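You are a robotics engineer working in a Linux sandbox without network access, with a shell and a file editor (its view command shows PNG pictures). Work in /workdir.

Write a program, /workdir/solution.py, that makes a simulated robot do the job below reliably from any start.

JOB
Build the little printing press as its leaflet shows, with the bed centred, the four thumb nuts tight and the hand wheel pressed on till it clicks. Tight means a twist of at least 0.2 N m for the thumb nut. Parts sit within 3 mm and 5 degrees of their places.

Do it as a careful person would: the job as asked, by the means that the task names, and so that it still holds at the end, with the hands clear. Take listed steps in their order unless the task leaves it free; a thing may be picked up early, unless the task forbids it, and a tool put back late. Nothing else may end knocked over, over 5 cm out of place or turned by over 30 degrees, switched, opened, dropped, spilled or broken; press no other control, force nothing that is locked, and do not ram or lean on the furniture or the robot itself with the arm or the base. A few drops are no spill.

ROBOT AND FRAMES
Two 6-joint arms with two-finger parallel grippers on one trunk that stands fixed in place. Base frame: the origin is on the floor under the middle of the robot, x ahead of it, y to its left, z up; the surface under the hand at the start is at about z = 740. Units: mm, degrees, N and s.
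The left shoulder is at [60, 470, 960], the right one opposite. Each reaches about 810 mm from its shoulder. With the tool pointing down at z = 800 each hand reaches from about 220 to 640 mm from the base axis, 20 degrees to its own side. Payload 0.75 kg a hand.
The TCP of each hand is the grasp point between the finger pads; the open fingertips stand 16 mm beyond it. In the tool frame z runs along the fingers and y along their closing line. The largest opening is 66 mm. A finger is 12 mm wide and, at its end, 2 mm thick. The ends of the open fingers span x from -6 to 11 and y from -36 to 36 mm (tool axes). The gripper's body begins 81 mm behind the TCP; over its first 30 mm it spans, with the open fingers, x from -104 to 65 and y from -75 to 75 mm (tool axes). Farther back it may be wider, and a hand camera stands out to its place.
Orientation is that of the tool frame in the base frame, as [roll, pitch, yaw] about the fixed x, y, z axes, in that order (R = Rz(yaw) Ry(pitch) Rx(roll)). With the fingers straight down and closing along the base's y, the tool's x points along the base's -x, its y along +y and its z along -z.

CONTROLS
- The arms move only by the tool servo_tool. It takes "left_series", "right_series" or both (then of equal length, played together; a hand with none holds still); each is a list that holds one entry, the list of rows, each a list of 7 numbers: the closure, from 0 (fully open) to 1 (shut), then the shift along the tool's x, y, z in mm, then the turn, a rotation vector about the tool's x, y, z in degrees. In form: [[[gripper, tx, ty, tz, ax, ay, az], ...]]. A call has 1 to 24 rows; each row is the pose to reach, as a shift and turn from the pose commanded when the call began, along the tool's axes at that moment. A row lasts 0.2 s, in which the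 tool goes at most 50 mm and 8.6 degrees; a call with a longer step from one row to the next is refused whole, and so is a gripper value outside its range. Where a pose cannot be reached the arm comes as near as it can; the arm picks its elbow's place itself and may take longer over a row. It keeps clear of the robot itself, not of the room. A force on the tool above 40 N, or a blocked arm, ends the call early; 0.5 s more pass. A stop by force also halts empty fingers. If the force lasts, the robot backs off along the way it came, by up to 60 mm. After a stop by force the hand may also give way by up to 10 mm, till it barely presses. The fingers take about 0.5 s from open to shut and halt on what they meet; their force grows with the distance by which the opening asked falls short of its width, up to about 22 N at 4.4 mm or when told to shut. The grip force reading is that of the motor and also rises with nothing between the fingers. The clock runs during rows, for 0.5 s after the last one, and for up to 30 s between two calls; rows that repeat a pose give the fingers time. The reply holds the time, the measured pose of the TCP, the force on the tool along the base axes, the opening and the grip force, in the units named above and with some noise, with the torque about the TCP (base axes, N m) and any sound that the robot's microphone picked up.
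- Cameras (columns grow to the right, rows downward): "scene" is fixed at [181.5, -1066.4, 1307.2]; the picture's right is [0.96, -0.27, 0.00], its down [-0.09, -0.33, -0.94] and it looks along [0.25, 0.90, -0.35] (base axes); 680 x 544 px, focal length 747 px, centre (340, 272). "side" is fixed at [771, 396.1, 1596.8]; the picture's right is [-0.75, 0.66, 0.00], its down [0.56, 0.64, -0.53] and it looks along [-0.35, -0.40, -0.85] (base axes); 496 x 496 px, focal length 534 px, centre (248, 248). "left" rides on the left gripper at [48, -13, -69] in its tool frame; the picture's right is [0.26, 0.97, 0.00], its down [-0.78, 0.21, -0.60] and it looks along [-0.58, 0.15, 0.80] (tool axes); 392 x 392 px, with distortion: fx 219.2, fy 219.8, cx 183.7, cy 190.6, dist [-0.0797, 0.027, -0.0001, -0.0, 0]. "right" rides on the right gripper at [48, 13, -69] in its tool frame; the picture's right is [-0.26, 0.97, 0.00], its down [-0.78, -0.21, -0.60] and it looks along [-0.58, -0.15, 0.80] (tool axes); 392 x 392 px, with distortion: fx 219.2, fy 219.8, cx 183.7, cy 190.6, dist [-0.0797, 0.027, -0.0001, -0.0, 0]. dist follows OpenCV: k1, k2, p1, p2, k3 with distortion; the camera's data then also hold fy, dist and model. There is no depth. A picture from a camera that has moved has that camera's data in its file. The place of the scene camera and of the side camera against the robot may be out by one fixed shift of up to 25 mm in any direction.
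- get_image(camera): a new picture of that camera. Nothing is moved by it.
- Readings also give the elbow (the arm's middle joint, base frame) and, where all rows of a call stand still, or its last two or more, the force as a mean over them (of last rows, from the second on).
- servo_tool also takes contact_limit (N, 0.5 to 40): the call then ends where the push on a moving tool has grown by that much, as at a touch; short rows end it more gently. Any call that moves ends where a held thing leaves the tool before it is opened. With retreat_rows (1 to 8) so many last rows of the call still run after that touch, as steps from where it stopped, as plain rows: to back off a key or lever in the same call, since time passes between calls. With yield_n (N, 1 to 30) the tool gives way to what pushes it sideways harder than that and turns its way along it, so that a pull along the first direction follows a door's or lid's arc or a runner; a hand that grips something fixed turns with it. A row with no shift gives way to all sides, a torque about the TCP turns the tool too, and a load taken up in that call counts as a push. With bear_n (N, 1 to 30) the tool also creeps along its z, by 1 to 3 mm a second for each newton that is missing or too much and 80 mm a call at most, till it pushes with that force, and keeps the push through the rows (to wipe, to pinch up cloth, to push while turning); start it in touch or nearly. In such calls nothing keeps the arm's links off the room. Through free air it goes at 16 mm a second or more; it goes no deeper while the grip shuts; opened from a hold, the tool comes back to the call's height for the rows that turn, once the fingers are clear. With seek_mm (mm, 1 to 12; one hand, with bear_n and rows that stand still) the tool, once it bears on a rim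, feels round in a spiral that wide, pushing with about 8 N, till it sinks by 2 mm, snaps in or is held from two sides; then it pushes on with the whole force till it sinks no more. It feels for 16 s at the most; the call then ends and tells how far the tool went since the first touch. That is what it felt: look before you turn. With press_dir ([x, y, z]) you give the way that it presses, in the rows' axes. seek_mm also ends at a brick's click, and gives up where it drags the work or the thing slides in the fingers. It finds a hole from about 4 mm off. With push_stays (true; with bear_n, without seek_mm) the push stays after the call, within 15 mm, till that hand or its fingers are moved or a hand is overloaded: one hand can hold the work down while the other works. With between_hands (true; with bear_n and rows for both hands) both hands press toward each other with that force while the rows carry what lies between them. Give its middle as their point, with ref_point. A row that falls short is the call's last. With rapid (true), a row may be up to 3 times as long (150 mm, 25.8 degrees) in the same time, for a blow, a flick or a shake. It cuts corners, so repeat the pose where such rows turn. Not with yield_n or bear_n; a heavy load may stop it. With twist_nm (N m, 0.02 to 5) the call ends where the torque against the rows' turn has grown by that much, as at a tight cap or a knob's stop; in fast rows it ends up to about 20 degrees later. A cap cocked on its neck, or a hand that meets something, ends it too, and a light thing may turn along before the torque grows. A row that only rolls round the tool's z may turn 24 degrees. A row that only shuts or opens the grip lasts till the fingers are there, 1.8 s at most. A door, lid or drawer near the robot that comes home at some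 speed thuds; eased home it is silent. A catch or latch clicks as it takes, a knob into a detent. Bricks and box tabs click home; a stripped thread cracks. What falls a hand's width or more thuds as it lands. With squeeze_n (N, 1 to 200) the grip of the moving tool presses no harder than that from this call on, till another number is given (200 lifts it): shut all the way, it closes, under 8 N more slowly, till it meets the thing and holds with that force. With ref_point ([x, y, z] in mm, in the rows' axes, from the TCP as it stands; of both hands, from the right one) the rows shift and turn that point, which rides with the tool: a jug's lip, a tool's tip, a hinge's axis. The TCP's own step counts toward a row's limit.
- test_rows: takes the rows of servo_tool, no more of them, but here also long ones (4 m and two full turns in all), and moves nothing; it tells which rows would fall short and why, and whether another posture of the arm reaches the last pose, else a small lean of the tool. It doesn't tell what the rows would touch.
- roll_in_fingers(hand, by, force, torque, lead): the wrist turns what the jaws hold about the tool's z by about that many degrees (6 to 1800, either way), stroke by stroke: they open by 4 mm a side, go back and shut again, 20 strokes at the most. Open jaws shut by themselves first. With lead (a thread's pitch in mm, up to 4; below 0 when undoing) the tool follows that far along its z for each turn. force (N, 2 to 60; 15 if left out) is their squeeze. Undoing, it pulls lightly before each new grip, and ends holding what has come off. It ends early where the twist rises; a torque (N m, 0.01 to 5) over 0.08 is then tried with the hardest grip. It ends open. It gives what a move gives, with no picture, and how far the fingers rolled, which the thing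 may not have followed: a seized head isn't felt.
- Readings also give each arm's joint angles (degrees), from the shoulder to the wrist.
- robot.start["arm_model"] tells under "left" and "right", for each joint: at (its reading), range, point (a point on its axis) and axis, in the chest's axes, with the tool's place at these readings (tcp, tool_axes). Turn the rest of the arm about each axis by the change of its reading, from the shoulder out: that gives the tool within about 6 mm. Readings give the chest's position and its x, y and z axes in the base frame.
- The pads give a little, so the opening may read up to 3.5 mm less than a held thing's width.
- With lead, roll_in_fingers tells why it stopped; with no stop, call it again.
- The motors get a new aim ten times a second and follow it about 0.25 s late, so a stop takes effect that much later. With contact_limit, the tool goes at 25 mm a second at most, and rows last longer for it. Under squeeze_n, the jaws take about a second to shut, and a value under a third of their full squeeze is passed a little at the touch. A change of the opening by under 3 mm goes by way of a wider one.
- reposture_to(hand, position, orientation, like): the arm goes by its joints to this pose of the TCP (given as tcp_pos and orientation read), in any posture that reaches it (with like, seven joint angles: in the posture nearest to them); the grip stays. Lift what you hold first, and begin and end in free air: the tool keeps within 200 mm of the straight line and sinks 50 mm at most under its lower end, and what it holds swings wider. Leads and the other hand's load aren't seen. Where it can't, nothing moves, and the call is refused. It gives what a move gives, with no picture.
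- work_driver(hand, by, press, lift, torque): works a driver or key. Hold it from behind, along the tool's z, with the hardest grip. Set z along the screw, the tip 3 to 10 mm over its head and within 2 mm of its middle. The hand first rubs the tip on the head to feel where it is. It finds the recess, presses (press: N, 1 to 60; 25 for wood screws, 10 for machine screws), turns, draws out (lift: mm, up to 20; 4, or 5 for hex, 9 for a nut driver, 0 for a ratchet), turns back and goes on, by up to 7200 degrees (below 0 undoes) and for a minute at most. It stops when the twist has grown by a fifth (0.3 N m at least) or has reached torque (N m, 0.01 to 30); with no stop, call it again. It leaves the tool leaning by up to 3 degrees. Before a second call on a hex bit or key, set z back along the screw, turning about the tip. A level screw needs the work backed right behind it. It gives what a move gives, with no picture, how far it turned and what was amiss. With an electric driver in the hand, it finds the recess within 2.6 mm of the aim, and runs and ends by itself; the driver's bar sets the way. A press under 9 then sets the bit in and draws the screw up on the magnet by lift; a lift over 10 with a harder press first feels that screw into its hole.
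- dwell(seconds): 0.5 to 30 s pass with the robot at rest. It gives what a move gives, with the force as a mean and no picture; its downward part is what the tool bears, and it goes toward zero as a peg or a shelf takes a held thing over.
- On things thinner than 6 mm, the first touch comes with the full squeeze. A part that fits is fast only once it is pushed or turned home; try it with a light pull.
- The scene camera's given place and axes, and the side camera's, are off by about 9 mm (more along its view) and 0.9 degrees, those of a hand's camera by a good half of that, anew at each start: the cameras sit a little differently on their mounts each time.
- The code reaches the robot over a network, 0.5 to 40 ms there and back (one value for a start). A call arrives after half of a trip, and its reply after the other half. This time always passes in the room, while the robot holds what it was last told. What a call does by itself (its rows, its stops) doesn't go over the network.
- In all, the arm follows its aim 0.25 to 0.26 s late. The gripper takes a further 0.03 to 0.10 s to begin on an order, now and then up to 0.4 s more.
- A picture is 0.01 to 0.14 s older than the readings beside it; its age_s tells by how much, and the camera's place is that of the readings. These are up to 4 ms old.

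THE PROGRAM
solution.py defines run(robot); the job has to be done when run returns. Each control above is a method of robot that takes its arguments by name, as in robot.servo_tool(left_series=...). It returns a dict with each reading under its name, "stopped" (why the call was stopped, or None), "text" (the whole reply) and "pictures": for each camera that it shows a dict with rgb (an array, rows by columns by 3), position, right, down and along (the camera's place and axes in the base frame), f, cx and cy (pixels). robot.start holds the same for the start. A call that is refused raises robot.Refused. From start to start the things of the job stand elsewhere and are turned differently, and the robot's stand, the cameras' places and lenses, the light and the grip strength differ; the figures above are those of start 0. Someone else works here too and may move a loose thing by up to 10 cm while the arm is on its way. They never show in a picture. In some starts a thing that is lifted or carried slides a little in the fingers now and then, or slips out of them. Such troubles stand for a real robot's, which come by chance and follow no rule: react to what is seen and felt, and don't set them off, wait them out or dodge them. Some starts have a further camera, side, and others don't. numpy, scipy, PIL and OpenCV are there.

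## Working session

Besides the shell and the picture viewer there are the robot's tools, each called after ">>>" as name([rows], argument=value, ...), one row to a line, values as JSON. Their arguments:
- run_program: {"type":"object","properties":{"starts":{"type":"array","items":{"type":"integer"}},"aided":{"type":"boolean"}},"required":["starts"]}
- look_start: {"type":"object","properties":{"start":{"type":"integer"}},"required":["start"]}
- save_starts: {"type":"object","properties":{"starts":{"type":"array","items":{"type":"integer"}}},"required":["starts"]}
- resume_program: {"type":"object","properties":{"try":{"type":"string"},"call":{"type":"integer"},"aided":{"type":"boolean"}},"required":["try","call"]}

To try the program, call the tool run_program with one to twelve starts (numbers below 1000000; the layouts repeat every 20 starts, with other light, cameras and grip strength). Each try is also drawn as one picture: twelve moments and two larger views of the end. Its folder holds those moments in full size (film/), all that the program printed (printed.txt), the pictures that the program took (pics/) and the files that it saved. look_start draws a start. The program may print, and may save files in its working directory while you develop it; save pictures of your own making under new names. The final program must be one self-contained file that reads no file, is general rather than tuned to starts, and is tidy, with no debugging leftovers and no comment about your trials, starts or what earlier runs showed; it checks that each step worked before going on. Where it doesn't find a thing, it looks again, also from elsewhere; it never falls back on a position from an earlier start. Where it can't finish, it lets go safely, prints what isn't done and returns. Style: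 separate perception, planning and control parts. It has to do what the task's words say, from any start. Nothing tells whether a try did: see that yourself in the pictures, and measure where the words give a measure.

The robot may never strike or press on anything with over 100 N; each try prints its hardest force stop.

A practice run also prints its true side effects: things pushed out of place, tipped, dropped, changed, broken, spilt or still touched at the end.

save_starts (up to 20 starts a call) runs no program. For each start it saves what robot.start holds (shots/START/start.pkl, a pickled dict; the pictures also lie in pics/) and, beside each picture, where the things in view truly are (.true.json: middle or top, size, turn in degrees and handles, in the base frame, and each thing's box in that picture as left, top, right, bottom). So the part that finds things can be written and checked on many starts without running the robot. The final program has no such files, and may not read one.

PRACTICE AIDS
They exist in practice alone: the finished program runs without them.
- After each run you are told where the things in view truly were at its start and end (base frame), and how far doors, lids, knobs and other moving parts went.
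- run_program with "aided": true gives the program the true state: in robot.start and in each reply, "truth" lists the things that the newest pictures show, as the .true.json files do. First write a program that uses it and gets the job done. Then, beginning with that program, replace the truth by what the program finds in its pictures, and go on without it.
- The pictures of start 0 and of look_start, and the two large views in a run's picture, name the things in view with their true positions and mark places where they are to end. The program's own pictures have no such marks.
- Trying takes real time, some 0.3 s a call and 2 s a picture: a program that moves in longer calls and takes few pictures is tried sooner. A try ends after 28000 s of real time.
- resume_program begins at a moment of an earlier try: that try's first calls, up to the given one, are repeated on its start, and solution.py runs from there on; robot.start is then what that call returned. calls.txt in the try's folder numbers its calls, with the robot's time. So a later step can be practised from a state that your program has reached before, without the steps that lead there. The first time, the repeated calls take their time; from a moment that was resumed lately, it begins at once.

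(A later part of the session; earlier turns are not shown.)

>>> run_program(starts=[138,139,140,141,142,143,144,145,146,147,148,149])

```text
start 138: the program ran to its end; ended at 1002 s after 754 calls; force stops 0; side effects: none; picture: runs/030_start138/film.png
truly, at the start (base frame, mm): press base middle [567.0, 50.0, 801.0], turned -74.0 degrees; black saddle block middle [400.0, 191.0, 752.0], turned -105.0 degrees; white spacer block middle [330.0, 114.0, 762.0], turned -129.0 degrees; red clamp block middle [387.0, 319.0, 751.0], turned -105.0 degrees; bed rest middle [483.0, 356.0, 763.0], turned -25.0 degrees; black saddle block middle [382.0, -38.0, 752.0], turned -104.0 degrees; white spacer block middle [403.0, -147.0, 762.0], turned -115.0 degrees; red clamp block middle [458.0, -240.0, 751.0], turned -101.0 degrees; bed rest middle [494.0, -297.0, 763.0], turned 11.0 degrees; black roller middle [614.0, -150.0, 762.0], turned 180.0 degrees; silver roller middle [678.0, -171.0, 762.0], turned 180.0 degrees; press bed middle [633.0, 276.0, 746.0], turned 8.0 degrees; thumb nut middle [532.0, 178.0, 747.0], turned 91.0 degrees; thumb nut middle [466.0, 256.0, 747.0], turned 114.0 degrees; thumb nut middle [559.0, -94.0, 747.0], turned 93.0 degrees; thumb nut middle [495.0, -136.0, 747.0], turned 89.0 degrees
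truly, at the end (base frame, mm): press base middle [331.0, 12.0, 801.0], turned -100.0 degrees; black saddle block middle [342.0, 71.0, 767.0], turned -100.0 degrees; white spacer block middle [342.0, 71.0, 801.0], turned -100.0 degrees; red clamp block middle [343.0, 71.0, 835.0], turned -100.0 degrees; bed rest middle [388.0, 2.0, 778.0], turned 79.0 degrees; black saddle block middle [321.0, -48.0, 767.0], turned -100.0 degrees; white spacer block middle [321.0, -47.0, 801.0], turned -101.0 degrees; red clamp block middle [321.0, -48.0, 835.0], turned -100.0 degrees; bed rest middle [274.0, 22.0, 778.0], turned 80.0 degrees; black roller middle [331.0, 12.0, 779.0], turned -10.0 degrees; silver roller middle [328.0, -8.0, 824.0], turned 169.0 degrees; press bed middle [331.0, 11.0, 801.0], turned 79.0 degrees; thumb nut middle [370.0, 66.0, 853.0], turned -114.0 degrees; thumb nut middle [422.0, 135.0, 747.0], turned 88.0 degrees; thumb nut middle [559.0, -94.0, 747.0], turned 93.0 degrees; thumb nut middle [495.0, -136.0, 747.0], turned 89.0 degrees
early 4.2
D spacer [262 234 801]; D spacer [ 402 -148  855]; D silver roller [612 -96 815]; D clamp [382 320 787]; D nut [382  88 885]; D nut [528 182 780]; D nut [481 141 866]; D wheel [ 509 -190  827]; BUILT
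clock 1002.1 real 1448

start 139: the program ran to its end; ended at 1157 s after 883 calls; force stops 0; side effects: none; picture: runs/030_start139/film.png
truly, at the start (base frame, mm): press base middle [574.0, 48.0, 801.0], turned -82.0 degrees; black saddle block middle [398.0, 205.0, 752.0], turned -114.0 degrees; white spacer block middle [381.0, 130.0, 762.0], turned -102.0 degrees; red clamp block middle [497.0, 318.0, 751.0], turned -66.0 degrees; bed rest middle [344.0, 289.0, 763.0], turned -11.0 degrees; black saddle block middle [454.0, -91.0, 752.0], turned -78.0 degrees; white spacer block middle [355.0, -76.0, 762.0], turned -111.0 degrees; red clamp block middle [436.0, -154.0, 751.0], turned -94.0 degrees; bed rest middle [522.0, -309.0, 763.0], turned 8.0 degrees; black roller middle [614.0, -150.0, 762.0], turned 180.0 degrees; silver roller middle [678.0, -171.0, 762.0], turned 180.0 degrees; press bed middle [643.0, 252.0, 746.0], turned -17.0 degrees; thumb nut middle [431.0, 77.0, 747.0], turned 93.0 degrees; thumb nut middle [482.0, 236.0, 747.0], turned 111.0 degrees; thumb nut middle [540.0, -93.0, 747.0], turned 96.0 degrees; thumb nut middle [561.0, -160.0, 747.0], turned 97.0 degrees
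truly, at the end (base frame, mm): press base middle [320.0, 10.0, 801.0], turned -99.0 degrees; black saddle block middle [329.0, 70.0, 767.0], turned -99.0 degrees; white spacer block middle [329.0, 69.0, 801.0], turned -99.0 degrees; red clamp block middle [329.0, 69.0, 835.0], turned -99.0 degrees; bed rest middle [377.0, 0.0, 778.0], turned 81.0 degrees; black saddle block middle [311.0, -49.0, 767.0], turned -99.0 degrees; white spacer block middle [310.0, -49.0, 801.0], turned -99.0 degrees; red clamp block middle [310.0, -49.0, 835.0], turned -99.0 degrees; bed rest middle [263.0, 19.0, 778.0], turned 81.0 degrees; black roller middle [320.0, 10.0, 779.0], turned -9.0 degrees; silver roller middle [316.0, -9.0, 824.0], turned -9.0 degrees; press bed middle [319.0, 9.0, 801.0], turned -100.0 degrees; thumb nut middle [357.0, 65.0, 853.0], turned 64.0 degrees; thumb nut middle [482.0, 236.0, 747.0], turned 111.0 degrees; thumb nut middle [539.0, -93.0, 747.0], turned 96.0 degrees; thumb nut middle [561.0, -160.0, 747.0], turned 97.0 degrees
early 5.9
D saddle [391 169 888]; D rest [350 295 802]; D spacer [ 336 -153  893]; D bed [548 216 882]; D silver roller [567 -53 832]; D nut [389 236 857]; D wheel [ 385 -131  881]; BUILT
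clock 1157.3 real 1639

start 140: the program ran to its end; ended at 971 s after 699 calls; force stops 0; side effects: none; picture: runs/030_start140/film.png
truly, at the start (base frame, mm): press base middle [568.0, 43.0, 801.0], turned -83.0 degrees; black saddle block middle [352.0, 134.0, 752.0], turned -99.0 degrees; white spacer block middle [348.0, 201.0, 762.0], turned -64.0 degrees; red clamp block middle [459.0, 213.0, 751.0], turned -86.0 degrees; bed rest middle [361.0, 319.0, 763.0], turned -7.0 degrees; black saddle block middle [398.0, -75.0, 752.0], turned -55.0 degrees; white spacer block middle [422.0, -149.0, 762.0], turned -91.0 degrees; red clamp block middle [464.0, -225.0, 751.0], turned -85.0 degrees; bed rest middle [527.0, -287.0, 763.0], turned -30.0 degrees; black roller middle [614.0, -150.0, 762.0], turned -180.0 degrees; silver roller middle [678.0, -170.0, 762.0], turned 180.0 degrees; press bed middle [628.0, 251.0, 746.0], turned -16.0 degrees; thumb nut middle [435.0, 73.0, 747.0], turned 68.0 degrees; thumb nut middle [533.0, 273.0, 747.0], turned 91.0 degrees; thumb nut middle [561.0, -79.0, 747.0], turned 84.0 degrees; thumb nut middle [556.0, -130.0, 747.0], turned 108.0 degrees
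truly, at the end (base frame, mm): press base middle [328.0, 14.0, 801.0], turned -101.0 degrees; black saddle block middle [340.0, 72.0, 767.0], turned -101.0 degrees; white spacer block middle [339.0, 73.0, 801.0], turned -101.0 degrees; red clamp block middle [339.0, 72.0, 835.0], turned -101.0 degrees; bed rest middle [386.0, 3.0, 778.0], turned 79.0 degrees; black saddle block middle [317.0, -46.0, 767.0], turned -100.0 degrees; white spacer block middle [317.0, -45.0, 801.0], turned -101.0 degrees; red clamp block middle [317.0, -45.0, 835.0], turned -101.0 degrees; bed rest middle [272.0, 25.0, 778.0], turned 79.0 degrees; black roller middle [328.0, 14.0, 779.0], turned -11.0 degrees; silver roller middle [324.0, -7.0, 824.0], turned 169.0 degrees; press bed middle [331.0, 14.0, 801.0], turned 79.0 degrees; thumb nut middle [367.0, 67.0, 853.0], turned 40.0 degrees; thumb nut middle [353.0, 282.0, 747.0], turned 73.0 degrees; thumb nut middle [337.0, -286.0, 747.0], turned -122.0 degrees; thumb nut middle [556.0, -130.0, 747.0], turned 108.0 degrees
late -6.5
D black roller [ 614 -150  796]; D silver roller [332   9 909]; D wheel [ 552 -232  808]; BUILT
clock 970.7 real 1378

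start 141: the program ran to its end; ended at 1136 s after 865 calls; force stops 1, the hardest at 40 N; side effects: none; picture: runs/030_start141/film.png
truly, at the start (base frame, mm): press base middle [563.0, 63.0, 801.0], turned -91.0 degrees; black saddle block middle [353.0, 65.0, 752.0], turned -72.0 degrees; white spacer block middle [408.0, 132.0, 762.0], turned -85.0 degrees; red clamp block middle [505.0, 323.0, 751.0], turned -95.0 degrees; bed rest middle [418.0, 233.0, 763.0], turned -6.0 degrees; black saddle block middle [367.0, -62.0, 752.0], turned -89.0 degrees; white spacer block middle [469.0, -133.0, 762.0], turned -105.0 degrees; red clamp block middle [387.0, -202.0, 751.0], turned -106.0 degrees; bed rest middle [481.0, -316.0, 763.0], turned -26.0 degrees; black roller middle [614.0, -150.0, 762.0], turned 180.0 degrees; silver roller middle [678.0, -171.0, 762.0], turned 180.0 degrees; press bed middle [630.0, 266.0, 746.0], turned 7.0 degrees; thumb nut middle [534.0, 192.0, 747.0], turned 95.0 degrees; thumb nut middle [552.0, 265.0, 747.0], turned 70.0 degrees; thumb nut middle [554.0, -60.0, 747.0], turned 105.0 degrees; thumb nut middle [553.0, -186.0, 747.0], turned 99.0 degrees
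truly, at the end (base frame, mm): press base middle [327.0, 18.0, 801.0], turned -100.0 degrees; black saddle block middle [337.0, 78.0, 767.0], turned -100.0 degrees; white spacer block middle [337.0, 77.0, 801.0], turned -100.0 degrees; red clamp block middle [338.0, 77.0, 835.0], turned -100.0 degrees; bed rest middle [384.0, 8.0, 778.0], turned 80.0 degrees; black saddle block middle [317.0, -40.0, 767.0], turned -100.0 degrees; white spacer block middle [317.0, -41.0, 801.0], turned -100.0 degrees; red clamp block middle [317.0, -41.0, 835.0], turned -100.0 degrees; bed rest middle [270.0, 29.0, 778.0], turned 80.0 degrees; black roller middle [327.0, 19.0, 779.0], turned -10.0 degrees; silver roller middle [324.0, -1.0, 824.0], turned 170.0 degrees; press bed middle [327.0, 19.0, 801.0], turned 79.0 degrees; thumb nut middle [534.0, 192.0, 747.0], turned 95.0 degrees; thumb nut middle [365.0, 73.0, 853.0], turned 3.0 degrees; thumb nut middle [337.0, -283.0, 747.0], turned -97.0 degrees; thumb nut middle [553.0, -186.0, 747.0], turned 99.0 degrees
early -6.9
D rest [396 -98 904]; D rest [ 424 -109  797]; D spacer [ 414 -102  906]; D silver roller [ 673 -164  785]; D clamp [502 316 784]; D wheel [ 354 -126  890]; BUILT
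clock 1136.4 real 1598

start 142: the program ran to its end; ended at 1147 s after 828 calls; force stops 0; side effects: none; picture: runs/030_start142/film.png
truly, at the start (base frame, mm): press base middle [560.0, 57.0, 801.0], turned -82.0 degrees; black saddle block middle [445.0, 231.0, 752.0], turned -84.0 degrees; white spacer block middle [410.0, 116.0, 762.0], turned -102.0 degrees; red clamp block middle [477.0, 339.0, 751.0], turned -119.0 degrees; bed rest middle [368.0, 354.0, 763.0], turned 17.0 degrees; black saddle block middle [358.0, 55.0, 752.0], turned -74.0 degrees; white spacer block middle [447.0, -156.0, 762.0], turned -96.0 degrees; red clamp block middle [447.0, -99.0, 751.0], turned -103.0 degrees; bed rest middle [515.0, -274.0, 763.0], turned -21.0 degrees; black roller middle [614.0, -150.0, 762.0], turned -180.0 degrees; silver roller middle [678.0, -170.0, 762.0], turned 180.0 degrees; press bed middle [657.0, 262.0, 746.0], turned -4.0 degrees; thumb nut middle [567.0, 191.0, 747.0], turned 126.0 degrees; thumb nut middle [584.0, 266.0, 747.0], turned 58.0 degrees; thumb nut middle [434.0, 30.0, 747.0], turned 68.0 degrees; thumb nut middle [553.0, -104.0, 747.0], turned 94.0 degrees
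truly, at the end (base frame, mm): press base middle [334.0, 15.0, 801.0], turned -101.0 degrees; black saddle block middle [345.0, 74.0, 767.0], turned -101.0 degrees; white spacer block middle [345.0, 74.0, 801.0], turned -101.0 degrees; red clamp block middle [344.0, 74.0, 835.0], turned -101.0 degrees; bed rest middle [391.0, 4.0, 778.0], turned -101.0 degrees; black saddle block middle [323.0, -43.0, 767.0], turned -101.0 degrees; white spacer block middle [322.0, -43.0, 801.0], turned -101.0 degrees; red clamp block middle [322.0, -43.0, 835.0], turned -101.0 degrees; bed rest middle [277.0, 26.0, 778.0], turned 79.0 degrees; black roller middle [334.0, 16.0, 779.0], turned -11.0 degrees; silver roller middle [329.0, -4.0, 824.0], turned 169.0 degrees; press bed middle [333.0, 15.0, 801.0], turned 78.0 degrees; thumb nut middle [372.0, 69.0, 853.0], turned 72.0 degrees; thumb nut middle [355.0, 193.0, 747.0], turned 34.0 degrees; thumb nut middle [251.0, -156.0, 747.0], turned 89.0 degrees; thumb nut middle [553.0, -104.0, 747.0], turned 94.0 degrees
late -4.4
D saddle [354  52 782]; D saddle [ 337 -192  875]; D rest [438 124 866]; D silver roller [433  -7 875]; D clamp [456 259 856]; D nut [277 237 785]; D wheel [ 507 -191  830]; BUILT
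clock 1147.0 real 1565

start 143: the program ran to its end; ended at 860 s after 634 calls; force stops 0; side effects: none; picture: runs/030_start143/film.png
truly, at the start (base frame, mm): press base middle [554.0, 59.0, 801.0], turned -79.0 degrees; black saddle block middle [379.0, 181.0, 752.0], turned -81.0 degrees; white spacer block middle [424.0, 236.0, 762.0], turned -92.0 degrees; red clamp block middle [376.0, 316.0, 751.0], turned -93.0 degrees; bed rest middle [403.0, 384.0, 763.0], turned -39.0 degrees; black saddle block middle [376.0, -53.0, 752.0], turned -73.0 degrees; white spacer block middle [436.0, -154.0, 762.0], turned -74.0 degrees; red clamp block middle [452.0, -209.0, 751.0], turned -93.0 degrees; bed rest middle [538.0, -304.0, 763.0], turned -19.0 degrees; black roller middle [614.0, -150.0, 762.0], turned -180.0 degrees; silver roller middle [678.0, -170.0, 762.0], turned 180.0 degrees; press bed middle [643.0, 282.0, 746.0], turned -15.0 degrees; thumb nut middle [556.0, 198.0, 747.0], turned 61.0 degrees; thumb nut middle [531.0, 247.0, 747.0], turned 99.0 degrees; thumb nut middle [564.0, -66.0, 747.0], turned 87.0 degrees; thumb nut middle [528.0, -157.0, 747.0], turned 88.0 degrees
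truly, at the end (base frame, mm): press base middle [330.0, 22.0, 801.0], turned -96.0 degrees; black saddle block middle [336.0, 81.0, 767.0], turned -96.0 degrees; white spacer block middle [337.0, 82.0, 801.0], turned -96.0 degrees; red clamp block middle [337.0, 81.0, 835.0], turned -97.0 degrees; bed rest middle [387.0, 16.0, 778.0], turned 83.0 degrees; black saddle block middle [323.0, -38.0, 767.0], turned -96.0 degrees; white spacer block middle [323.0, -38.0, 801.0], turned -97.0 degrees; red clamp block middle [323.0, -37.0, 835.0], turned -97.0 degrees; bed rest middle [272.0, 29.0, 778.0], turned 84.0 degrees; black roller middle [330.0, 22.0, 779.0], turned -6.0 degrees; silver roller middle [327.0, 2.0, 824.0], turned 173.0 degrees; press bed middle [330.0, 22.0, 801.0], turned 84.0 degrees; thumb nut middle [364.0, 79.0, 853.0], turned 22.0 degrees; thumb nut middle [346.0, 193.0, 747.0], turned 81.0 degrees; thumb nut middle [564.0, -66.0, 747.0], turned 87.0 degrees; thumb nut middle [528.0, -157.0, 747.0], turned 88.0 degrees
late -4.6
D saddle [ 275 -229  789]; D rest [ 539 -311  798]; D spacer [ 405 -122  904]; D silver roller [ 675 -160  787]; D wheel [ 553 -234  810]; BUILT
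clock 860.5 real 1306

start 144: the program ran to its end; ended at 1035 s after 794 calls; force stops 0; side effects: none; picture: runs/030_start144/film.png
truly, at the start (base frame, mm): press base middle [541.0, 38.0, 801.0], turned -95.0 degrees; black saddle block middle [462.0, 208.0, 752.0], turned -100.0 degrees; white spacer block middle [357.0, 148.0, 762.0], turned -54.0 degrees; red clamp block middle [406.0, 294.0, 751.0], turned -89.0 degrees; bed rest middle [479.0, 250.0, 763.0], turned 0.0 degrees; black saddle block middle [387.0, -13.0, 752.0], turned -117.0 degrees; white spacer block middle [354.0, -133.0, 762.0], turned -74.0 degrees; red clamp block middle [415.0, -198.0, 751.0], turned -109.0 degrees; bed rest middle [503.0, -304.0, 763.0], turned -26.0 degrees; black roller middle [614.0, -150.0, 762.0], turned 180.0 degrees; silver roller middle [678.0, -171.0, 762.0], turned 180.0 degrees; press bed middle [645.0, 226.0, 746.0], turned 12.0 degrees; thumb nut middle [561.0, 178.0, 747.0], turned 89.0 degrees; thumb nut middle [557.0, 291.0, 747.0], turned 110.0 degrees; thumb nut middle [484.0, -127.0, 747.0], turned 85.0 degrees; thumb nut middle [556.0, -95.0, 747.0], turned 60.0 degrees
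truly, at the end (base frame, mm): press base middle [325.0, 10.0, 801.0], turned -101.0 degrees; black saddle block middle [336.0, 69.0, 767.0], turned -101.0 degrees; white spacer block middle [336.0, 69.0, 801.0], turned -101.0 degrees; red clamp block middle [337.0, 69.0, 835.0], turned -101.0 degrees; bed rest middle [382.0, 0.0, 778.0], turned 80.0 degrees; black saddle block middle [314.0, -49.0, 767.0], turned -100.0 degrees; white spacer block middle [314.0, -48.0, 801.0], turned 80.0 degrees; red clamp block middle [314.0, -48.0, 835.0], turned -101.0 degrees; bed rest middle [268.0, 21.0, 778.0], turned 80.0 degrees; black roller middle [325.0, 10.0, 779.0], turned -11.0 degrees; silver roller middle [322.0, -9.0, 824.0], turned 169.0 degrees; press bed middle [326.0, 11.0, 801.0], turned 80.0 degrees; thumb nut middle [364.0, 64.0, 853.0], turned 38.0 degrees; thumb nut middle [345.0, 189.0, 747.0], turned 79.0 degrees; thumb nut middle [484.0, -127.0, 747.0], turned 85.0 degrees; thumb nut middle [556.0, -95.0, 747.0], turned 60.0 degrees
early -4.4
D saddle [467 208 786]; D spacer [278 231 888]; D spacer [ 354 -134  798]; D spacer [ 349 -154  783]; D silver roller [ 674 -155  787]; D clamp [351 -90 891]; D wheel [ 556 -232  808]; BUILT
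clock 1035.2 real 1485

start 145: the program ran to its end; ended at 670 s after 432 calls; force stops 0; side effects: none; picture: runs/030_start145/film.png
truly, at the start (base frame, mm): press base middle [552.0, 51.0, 801.0], turned -75.0 degrees; black saddle block middle [375.0, 70.0, 752.0], turned -88.0 degrees; white spacer block middle [440.0, 254.0, 762.0], turned -82.0 degrees; red clamp block middle [459.0, 309.0, 751.0], turned -84.0 degrees; bed rest middle [426.0, 368.0, 763.0], turned 16.0 degrees; black saddle block middle [397.0, -78.0, 752.0], turned -89.0 degrees; white spacer block middle [391.0, -142.0, 762.0], turned -100.0 degrees; red clamp block middle [434.0, -240.0, 751.0], turned -89.0 degrees; bed rest middle [582.0, -308.0, 763.0], turned -27.0 degrees; black roller middle [614.0, -150.0, 762.0], turned 180.0 degrees; silver roller middle [678.0, -171.0, 762.0], turned 180.0 degrees; press bed middle [614.0, 315.0, 746.0], turned -3.0 degrees; thumb nut middle [536.0, 180.0, 747.0], turned 91.0 degrees; thumb nut middle [543.0, 253.0, 747.0], turned 103.0 degrees; thumb nut middle [545.0, -79.0, 747.0], turned 77.0 degrees; thumb nut middle [485.0, -153.0, 747.0], turned 102.0 degrees
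truly, at the end (base frame, mm): press base middle [327.0, 17.0, 801.0], turned -99.0 degrees; black saddle block middle [337.0, 76.0, 767.0], turned -99.0 degrees; white spacer block middle [440.0, 254.0, 762.0], turned -82.0 degrees; red clamp block middle [459.0, 309.0, 751.0], turned -84.0 degrees; bed rest middle [384.0, 8.0, 778.0], turned 81.0 degrees; black saddle block middle [318.0, -43.0, 767.0], turned -99.0 degrees; white spacer block middle [391.0, -142.0, 762.0], turned -100.0 degrees; red clamp block middle [422.0, -243.0, 751.0], turned -89.0 degrees; bed rest middle [295.0, -228.0, 750.0], turned 47.0 degrees; black roller middle [327.0, 17.0, 779.0], turned -8.0 degrees; silver roller middle [678.0, -171.0, 762.0], turned 180.0 degrees; press bed middle [614.0, 315.0, 746.0], turned -3.0 degrees; thumb nut middle [536.0, 180.0, 747.0], turned 91.0 degrees; thumb nut middle [543.0, 253.0, 747.0], turned 103.0 degrees; thumb nut middle [545.0, -79.0, 747.0], turned 77.0 degrees; thumb nut middle [485.0, -153.0, 747.0], turned 102.0 degrees
early 6.6
D black roller [398  -9 885]; D rest [ 516 -186  898]; GAVE UP 4 the fingers did not close on the rest
clock 669.5 real 900

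start 146: the program ran to its end; ended at 912 s after 678 calls; force stops 0; side effects: none; picture: runs/030_start146/film.png
truly, at the start (base frame, mm): press base middle [561.0, 49.0, 801.0], turned -96.0 degrees; black saddle block middle [417.0, 79.0, 752.0], turned -76.0 degrees; white spacer block middle [318.0, 146.0, 762.0], turned -92.0 degrees; red clamp block middle [353.0, 256.0, 751.0], turned -117.0 degrees; bed rest middle [338.0, 321.0, 763.0], turned 4.0 degrees; black saddle block middle [424.0, -81.0, 752.0], turned -100.0 degrees; white spacer block middle [317.0, -29.0, 762.0], turned -50.0 degrees; red clamp block middle [372.0, -180.0, 751.0], turned -118.0 degrees; bed rest middle [499.0, -291.0, 763.0], turned 3.0 degrees; black roller middle [614.0, -150.0, 762.0], turned 180.0 degrees; silver roller middle [678.0, -171.0, 762.0], turned 180.0 degrees; press bed middle [637.0, 289.0, 746.0], turned -18.0 degrees; thumb nut middle [537.0, 194.0, 747.0], turned 85.0 degrees; thumb nut middle [465.0, 240.0, 747.0], turned 72.0 degrees; thumb nut middle [538.0, -96.0, 747.0], turned 109.0 degrees; thumb nut middle [452.0, -159.0, 747.0], turned 96.0 degrees
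truly, at the end (base frame, mm): press base middle [321.0, 7.0, 801.0], turned -100.0 degrees; black saddle block middle [332.0, 66.0, 767.0], turned -101.0 degrees; white spacer block middle [332.0, 66.0, 801.0], turned -101.0 degrees; red clamp block middle [332.0, 66.0, 835.0], turned -101.0 degrees; bed rest middle [378.0, -3.0, 778.0], turned 80.0 degrees; black saddle block middle [311.0, -52.0, 767.0], turned -101.0 degrees; white spacer block middle [311.0, -52.0, 801.0], turned -100.0 degrees; red clamp block middle [311.0, -52.0, 835.0], turned -100.0 degrees; bed rest middle [264.0, 17.0, 778.0], turned 80.0 degrees; black roller middle [321.0, 8.0, 779.0], turned -10.0 degrees; silver roller middle [318.0, -13.0, 824.0], turned 170.0 degrees; press bed middle [323.0, 8.0, 801.0], turned 80.0 degrees; thumb nut middle [537.0, 194.0, 747.0], turned 85.0 degrees; thumb nut middle [360.0, 61.0, 853.0], turned 29.0 degrees; thumb nut middle [538.0, -96.0, 747.0], turned 109.0 degrees; thumb nut middle [452.0, -159.0, 747.0], turned 96.0 degrees
late -6.4
D rest [341 327 801]; D silver roller [ 682 -143  791]; D clamp [ 379 -173  787]; D wheel [ 327 -122  899]; BUILT
clock 911.9 real 1306

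start 147: the program ran to its end; ended at 980 s after 736 calls; force stops 0; side effects: none; picture: runs/030_start147/film.png
truly, at the start (base frame, mm): press base middle [544.0, 55.0, 801.0], turned -92.0 degrees; black saddle block middle [366.0, 67.0, 752.0], turned -100.0 degrees; white spacer block middle [409.0, 255.0, 762.0], turned -91.0 degrees; red clamp block middle [335.0, 162.0, 751.0], turned -121.0 degrees; bed rest middle [347.0, 370.0, 763.0], turned 17.0 degrees; black saddle block middle [491.0, -72.0, 752.0], turned -66.0 degrees; white spacer block middle [347.0, -15.0, 762.0], turned -62.0 degrees; red clamp block middle [391.0, -83.0, 751.0], turned -75.0 degrees; bed rest middle [390.0, -254.0, 763.0], turned -29.0 degrees; black roller middle [614.0, -150.0, 762.0], turned 180.0 degrees; silver roller middle [678.0, -171.0, 762.0], turned 180.0 degrees; press bed middle [648.0, 274.0, 746.0], turned 19.0 degrees; thumb nut middle [540.0, 168.0, 747.0], turned 90.0 degrees; thumb nut middle [552.0, 268.0, 747.0], turned 108.0 degrees; thumb nut middle [563.0, -63.0, 747.0], turned 91.0 degrees; thumb nut middle [516.0, -148.0, 747.0], turned 107.0 degrees
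truly, at the end (base frame, mm): press base middle [319.0, 10.0, 801.0], turned -100.0 degrees; black saddle block middle [331.0, 69.0, 767.0], turned -100.0 degrees; white spacer block middle [331.0, 69.0, 801.0], turned 80.0 degrees; red clamp block middle [331.0, 69.0, 835.0], turned -101.0 degrees; bed rest middle [377.0, 0.0, 778.0], turned 80.0 degrees; black saddle block middle [309.0, -50.0, 767.0], turned -100.0 degrees; white spacer block middle [308.0, -49.0, 801.0], turned -101.0 degrees; red clamp block middle [308.0, -49.0, 835.0], turned -101.0 degrees; bed rest middle [263.0, 20.0, 778.0], turned 80.0 degrees; black roller middle [320.0, 10.0, 779.0], turned -10.0 degrees; silver roller middle [315.0, -9.0, 824.0], turned 169.0 degrees; press bed middle [318.0, 10.0, 801.0], turned 79.0 degrees; thumb nut middle [540.0, 168.0, 747.0], turned 90.0 degrees; thumb nut middle [358.0, 64.0, 853.0], turned 62.0 degrees; thumb nut middle [239.0, -142.0, 747.0], turned -136.0 degrees; thumb nut middle [516.0, -148.0, 747.0], turned 107.0 degrees
early -4.0
D spacer [352 -12 796]; D nut [520 -53 809]; D saddle [266 252 869]; D spacer [406 221 876]; D silver roller [434  -1 881]; D nut [558 271 784]; D wheel [ 408 -141  876]; BUILT
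clock 980.0 real 1412

start 148: the program ran to its end; ended at 901 s after 680 calls; force stops 0; side effects: none; picture: runs/030_start148/film.png
truly, at the start (base frame, mm): press base middle [481.0, 50.0, 801.0], turned -77.0 degrees; black saddle block middle [402.0, 188.0, 752.0], turned -77.0 degrees; white spacer block middle [325.0, 111.0, 762.0], turned -104.0 degrees; red clamp block middle [431.0, 297.0, 751.0], turned -90.0 degrees; bed rest middle [429.0, 356.0, 763.0], turned 28.0 degrees; black saddle block middle [444.0, -82.0, 752.0], turned -75.0 degrees; white spacer block middle [420.0, -152.0, 762.0], turned -94.0 degrees; red clamp block middle [436.0, -228.0, 751.0], turned -78.0 degrees; bed rest middle [455.0, -308.0, 763.0], turned 5.0 degrees; black roller middle [614.0, -150.0, 762.0], turned 180.0 degrees; silver roller middle [678.0, -171.0, 762.0], turned 180.0 degrees; press bed middle [669.0, 212.0, 746.0], turned -5.0 degrees; thumb nut middle [586.0, 191.0, 747.0], turned 72.0 degrees; thumb nut middle [495.0, 246.0, 747.0], turned 99.0 degrees; thumb nut middle [538.0, -97.0, 747.0], turned 93.0 degrees; thumb nut middle [497.0, -142.0, 747.0], turned 87.0 degrees
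truly, at the end (base frame, mm): press base middle [333.0, 11.0, 801.0], turned -99.0 degrees; black saddle block middle [343.0, 71.0, 767.0], turned -100.0 degrees; white spacer block middle [343.0, 70.0, 801.0], turned -99.0 degrees; red clamp block middle [343.0, 70.0, 835.0], turned -100.0 degrees; bed rest middle [390.0, 2.0, 778.0], turned 81.0 degrees; black saddle block middle [324.0, -48.0, 767.0], turned -99.0 degrees; white spacer block middle [324.0, -48.0, 801.0], turned -100.0 degrees; red clamp block middle [324.0, -48.0, 835.0], turned -100.0 degrees; bed rest middle [276.0, 21.0, 778.0], turned 81.0 degrees; black roller middle [333.0, 11.0, 779.0], turned -9.0 degrees; silver roller middle [330.0, -9.0, 824.0], turned -10.0 degrees; press bed middle [335.0, 12.0, 801.0], turned 81.0 degrees; thumb nut middle [370.0, 66.0, 853.0], turned 36.0 degrees; thumb nut middle [337.0, 171.0, 747.0], turned 88.0 degrees; thumb nut middle [528.0, -97.0, 747.0], turned 99.0 degrees; thumb nut middle [497.0, -142.0, 747.0], turned 87.0 degrees
late -6.9
D silver roller [540 -47 840]; D clamp [ 433 -228  788]; D wheel [ 549 -230  812]; BUILT
clock 901.3 real 1317

start 149: the program ran to its end; ended at 920 s after 703 calls; force stops 0; side effects: none; picture: runs/030_start149/film.png
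truly, at the start (base frame, mm): press base middle [572.0, 52.0, 801.0], turned -91.0 degrees; black saddle block middle [412.0, 48.0, 752.0], turned -61.0 degrees; white spacer block middle [470.0, 239.0, 762.0], turned -63.0 degrees; red clamp block middle [363.0, 207.0, 751.0], turned -102.0 degrees; bed rest middle [508.0, 382.0, 763.0], turned 20.0 degrees; black saddle block middle [449.0, -91.0, 752.0], turned -105.0 degrees; white spacer block middle [387.0, -25.0, 762.0], turned -98.0 degrees; red clamp block middle [331.0, -108.0, 751.0], turned -118.0 degrees; bed rest middle [359.0, -245.0, 763.0], turned -11.0 degrees; black roller middle [614.0, -150.0, 762.0], turned 180.0 degrees; silver roller middle [678.0, -171.0, 762.0], turned 180.0 degrees; press bed middle [645.0, 269.0, 746.0], turned -27.0 degrees; thumb nut middle [451.0, 134.0, 747.0], turned 85.0 degrees; thumb nut middle [546.0, 293.0, 747.0], turned 97.0 degrees; thumb nut middle [540.0, -105.0, 747.0], turned 92.0 degrees; thumb nut middle [546.0, -161.0, 747.0], turned 86.0 degrees
truly, at the end (base frame, mm): press base middle [325.0, 8.0, 801.0], turned -99.0 degrees; black saddle block middle [335.0, 67.0, 767.0], turned -99.0 degrees; white spacer block middle [335.0, 68.0, 801.0], turned -99.0 degrees; red clamp block middle [335.0, 67.0, 835.0], turned -99.0 degrees; bed rest middle [383.0, -2.0, 778.0], turned 81.0 degrees; black saddle block middle [315.0, -52.0, 767.0], turned -99.0 degrees; white spacer block middle [315.0, -51.0, 801.0], turned -100.0 degrees; red clamp block middle [315.0, -51.0, 835.0], turned -100.0 degrees; bed rest middle [268.0, 17.0, 778.0], turned 81.0 degrees; black roller middle [325.0, 8.0, 779.0], turned -9.0 degrees; silver roller middle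 [322.0, -12.0, 824.0], turned 170.0 degrees; press bed middle [323.0, 8.0, 801.0], turned 80.0 degrees; thumb nut middle [362.0, 63.0, 853.0], turned 61.0 degrees; thumb nut middle [246.0, 230.0, 747.0], turned 63.0 degrees; thumb nut middle [540.0, -104.0, 747.0], turned 92.0 degrees; thumb nut middle [546.0, -161.0, 747.0], turned 86.0 degrees
late -4.7
D black roller [ 621 -141  796]; D bed [582 303 782]; D silver roller [484 -13 857]; D clamp [359 154 880]; D wheel [ 464 -157  850]; BUILT
clock 920.5 real 1274
```

```bash
cd /workdir && ls && wc -l src/*.py && ls runs | tail -15
```

```text
__pycache__
back.py
boxcal.py
bundle.py
dv.py
e_.py
ed.py
errm.py
ex_lib.py
fing.pkl
fing.py
fit0.py
fit1.py
fj.py
fj2.py
fj3.py
fs.py
g0.py
ix.py
lag.py
lag2.py
leaf.py
lib.py
lk.py
mk.sh
mock.py
mont.py
moves.pkl
p1.py
pics
plot.py
rc.py
rcs.py
rd.py
reg.py
runs
shots
show.py
solution.py
src
src_025
src_026
src_027
src_028
src_029
src_030
src_v1
st1.py
st2.py
start0
stats.py
stiff.py
t1.py
t2.py
t3.py
t_settle.py
t_survey.py
tb.py
tc.py
tcl.py
te.py
tf.py
tj.py
tl.py
tm.py
tp.py
tq.py
tq2.py
tri.py
ts.py
ts2.py
tv.py
v
wheel.py
z.py
z2.py
z3.py
z4.py
z5.py
   465 src/a_core.py
   685 src/b_vision.py
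   235 src/c_plan.py
   192 src/d_arm.py
   402 src/e_hand.py
   377 src/f_job.py
    79 src/y_rec.py
  2435 total
029_start135
029_start136
029_start137
030_start138
030_start139
030_start140
030_start141
030_start142
030_start143
030_start144
030_start145
030_start146
030_start147
030_start148
030_start149
```

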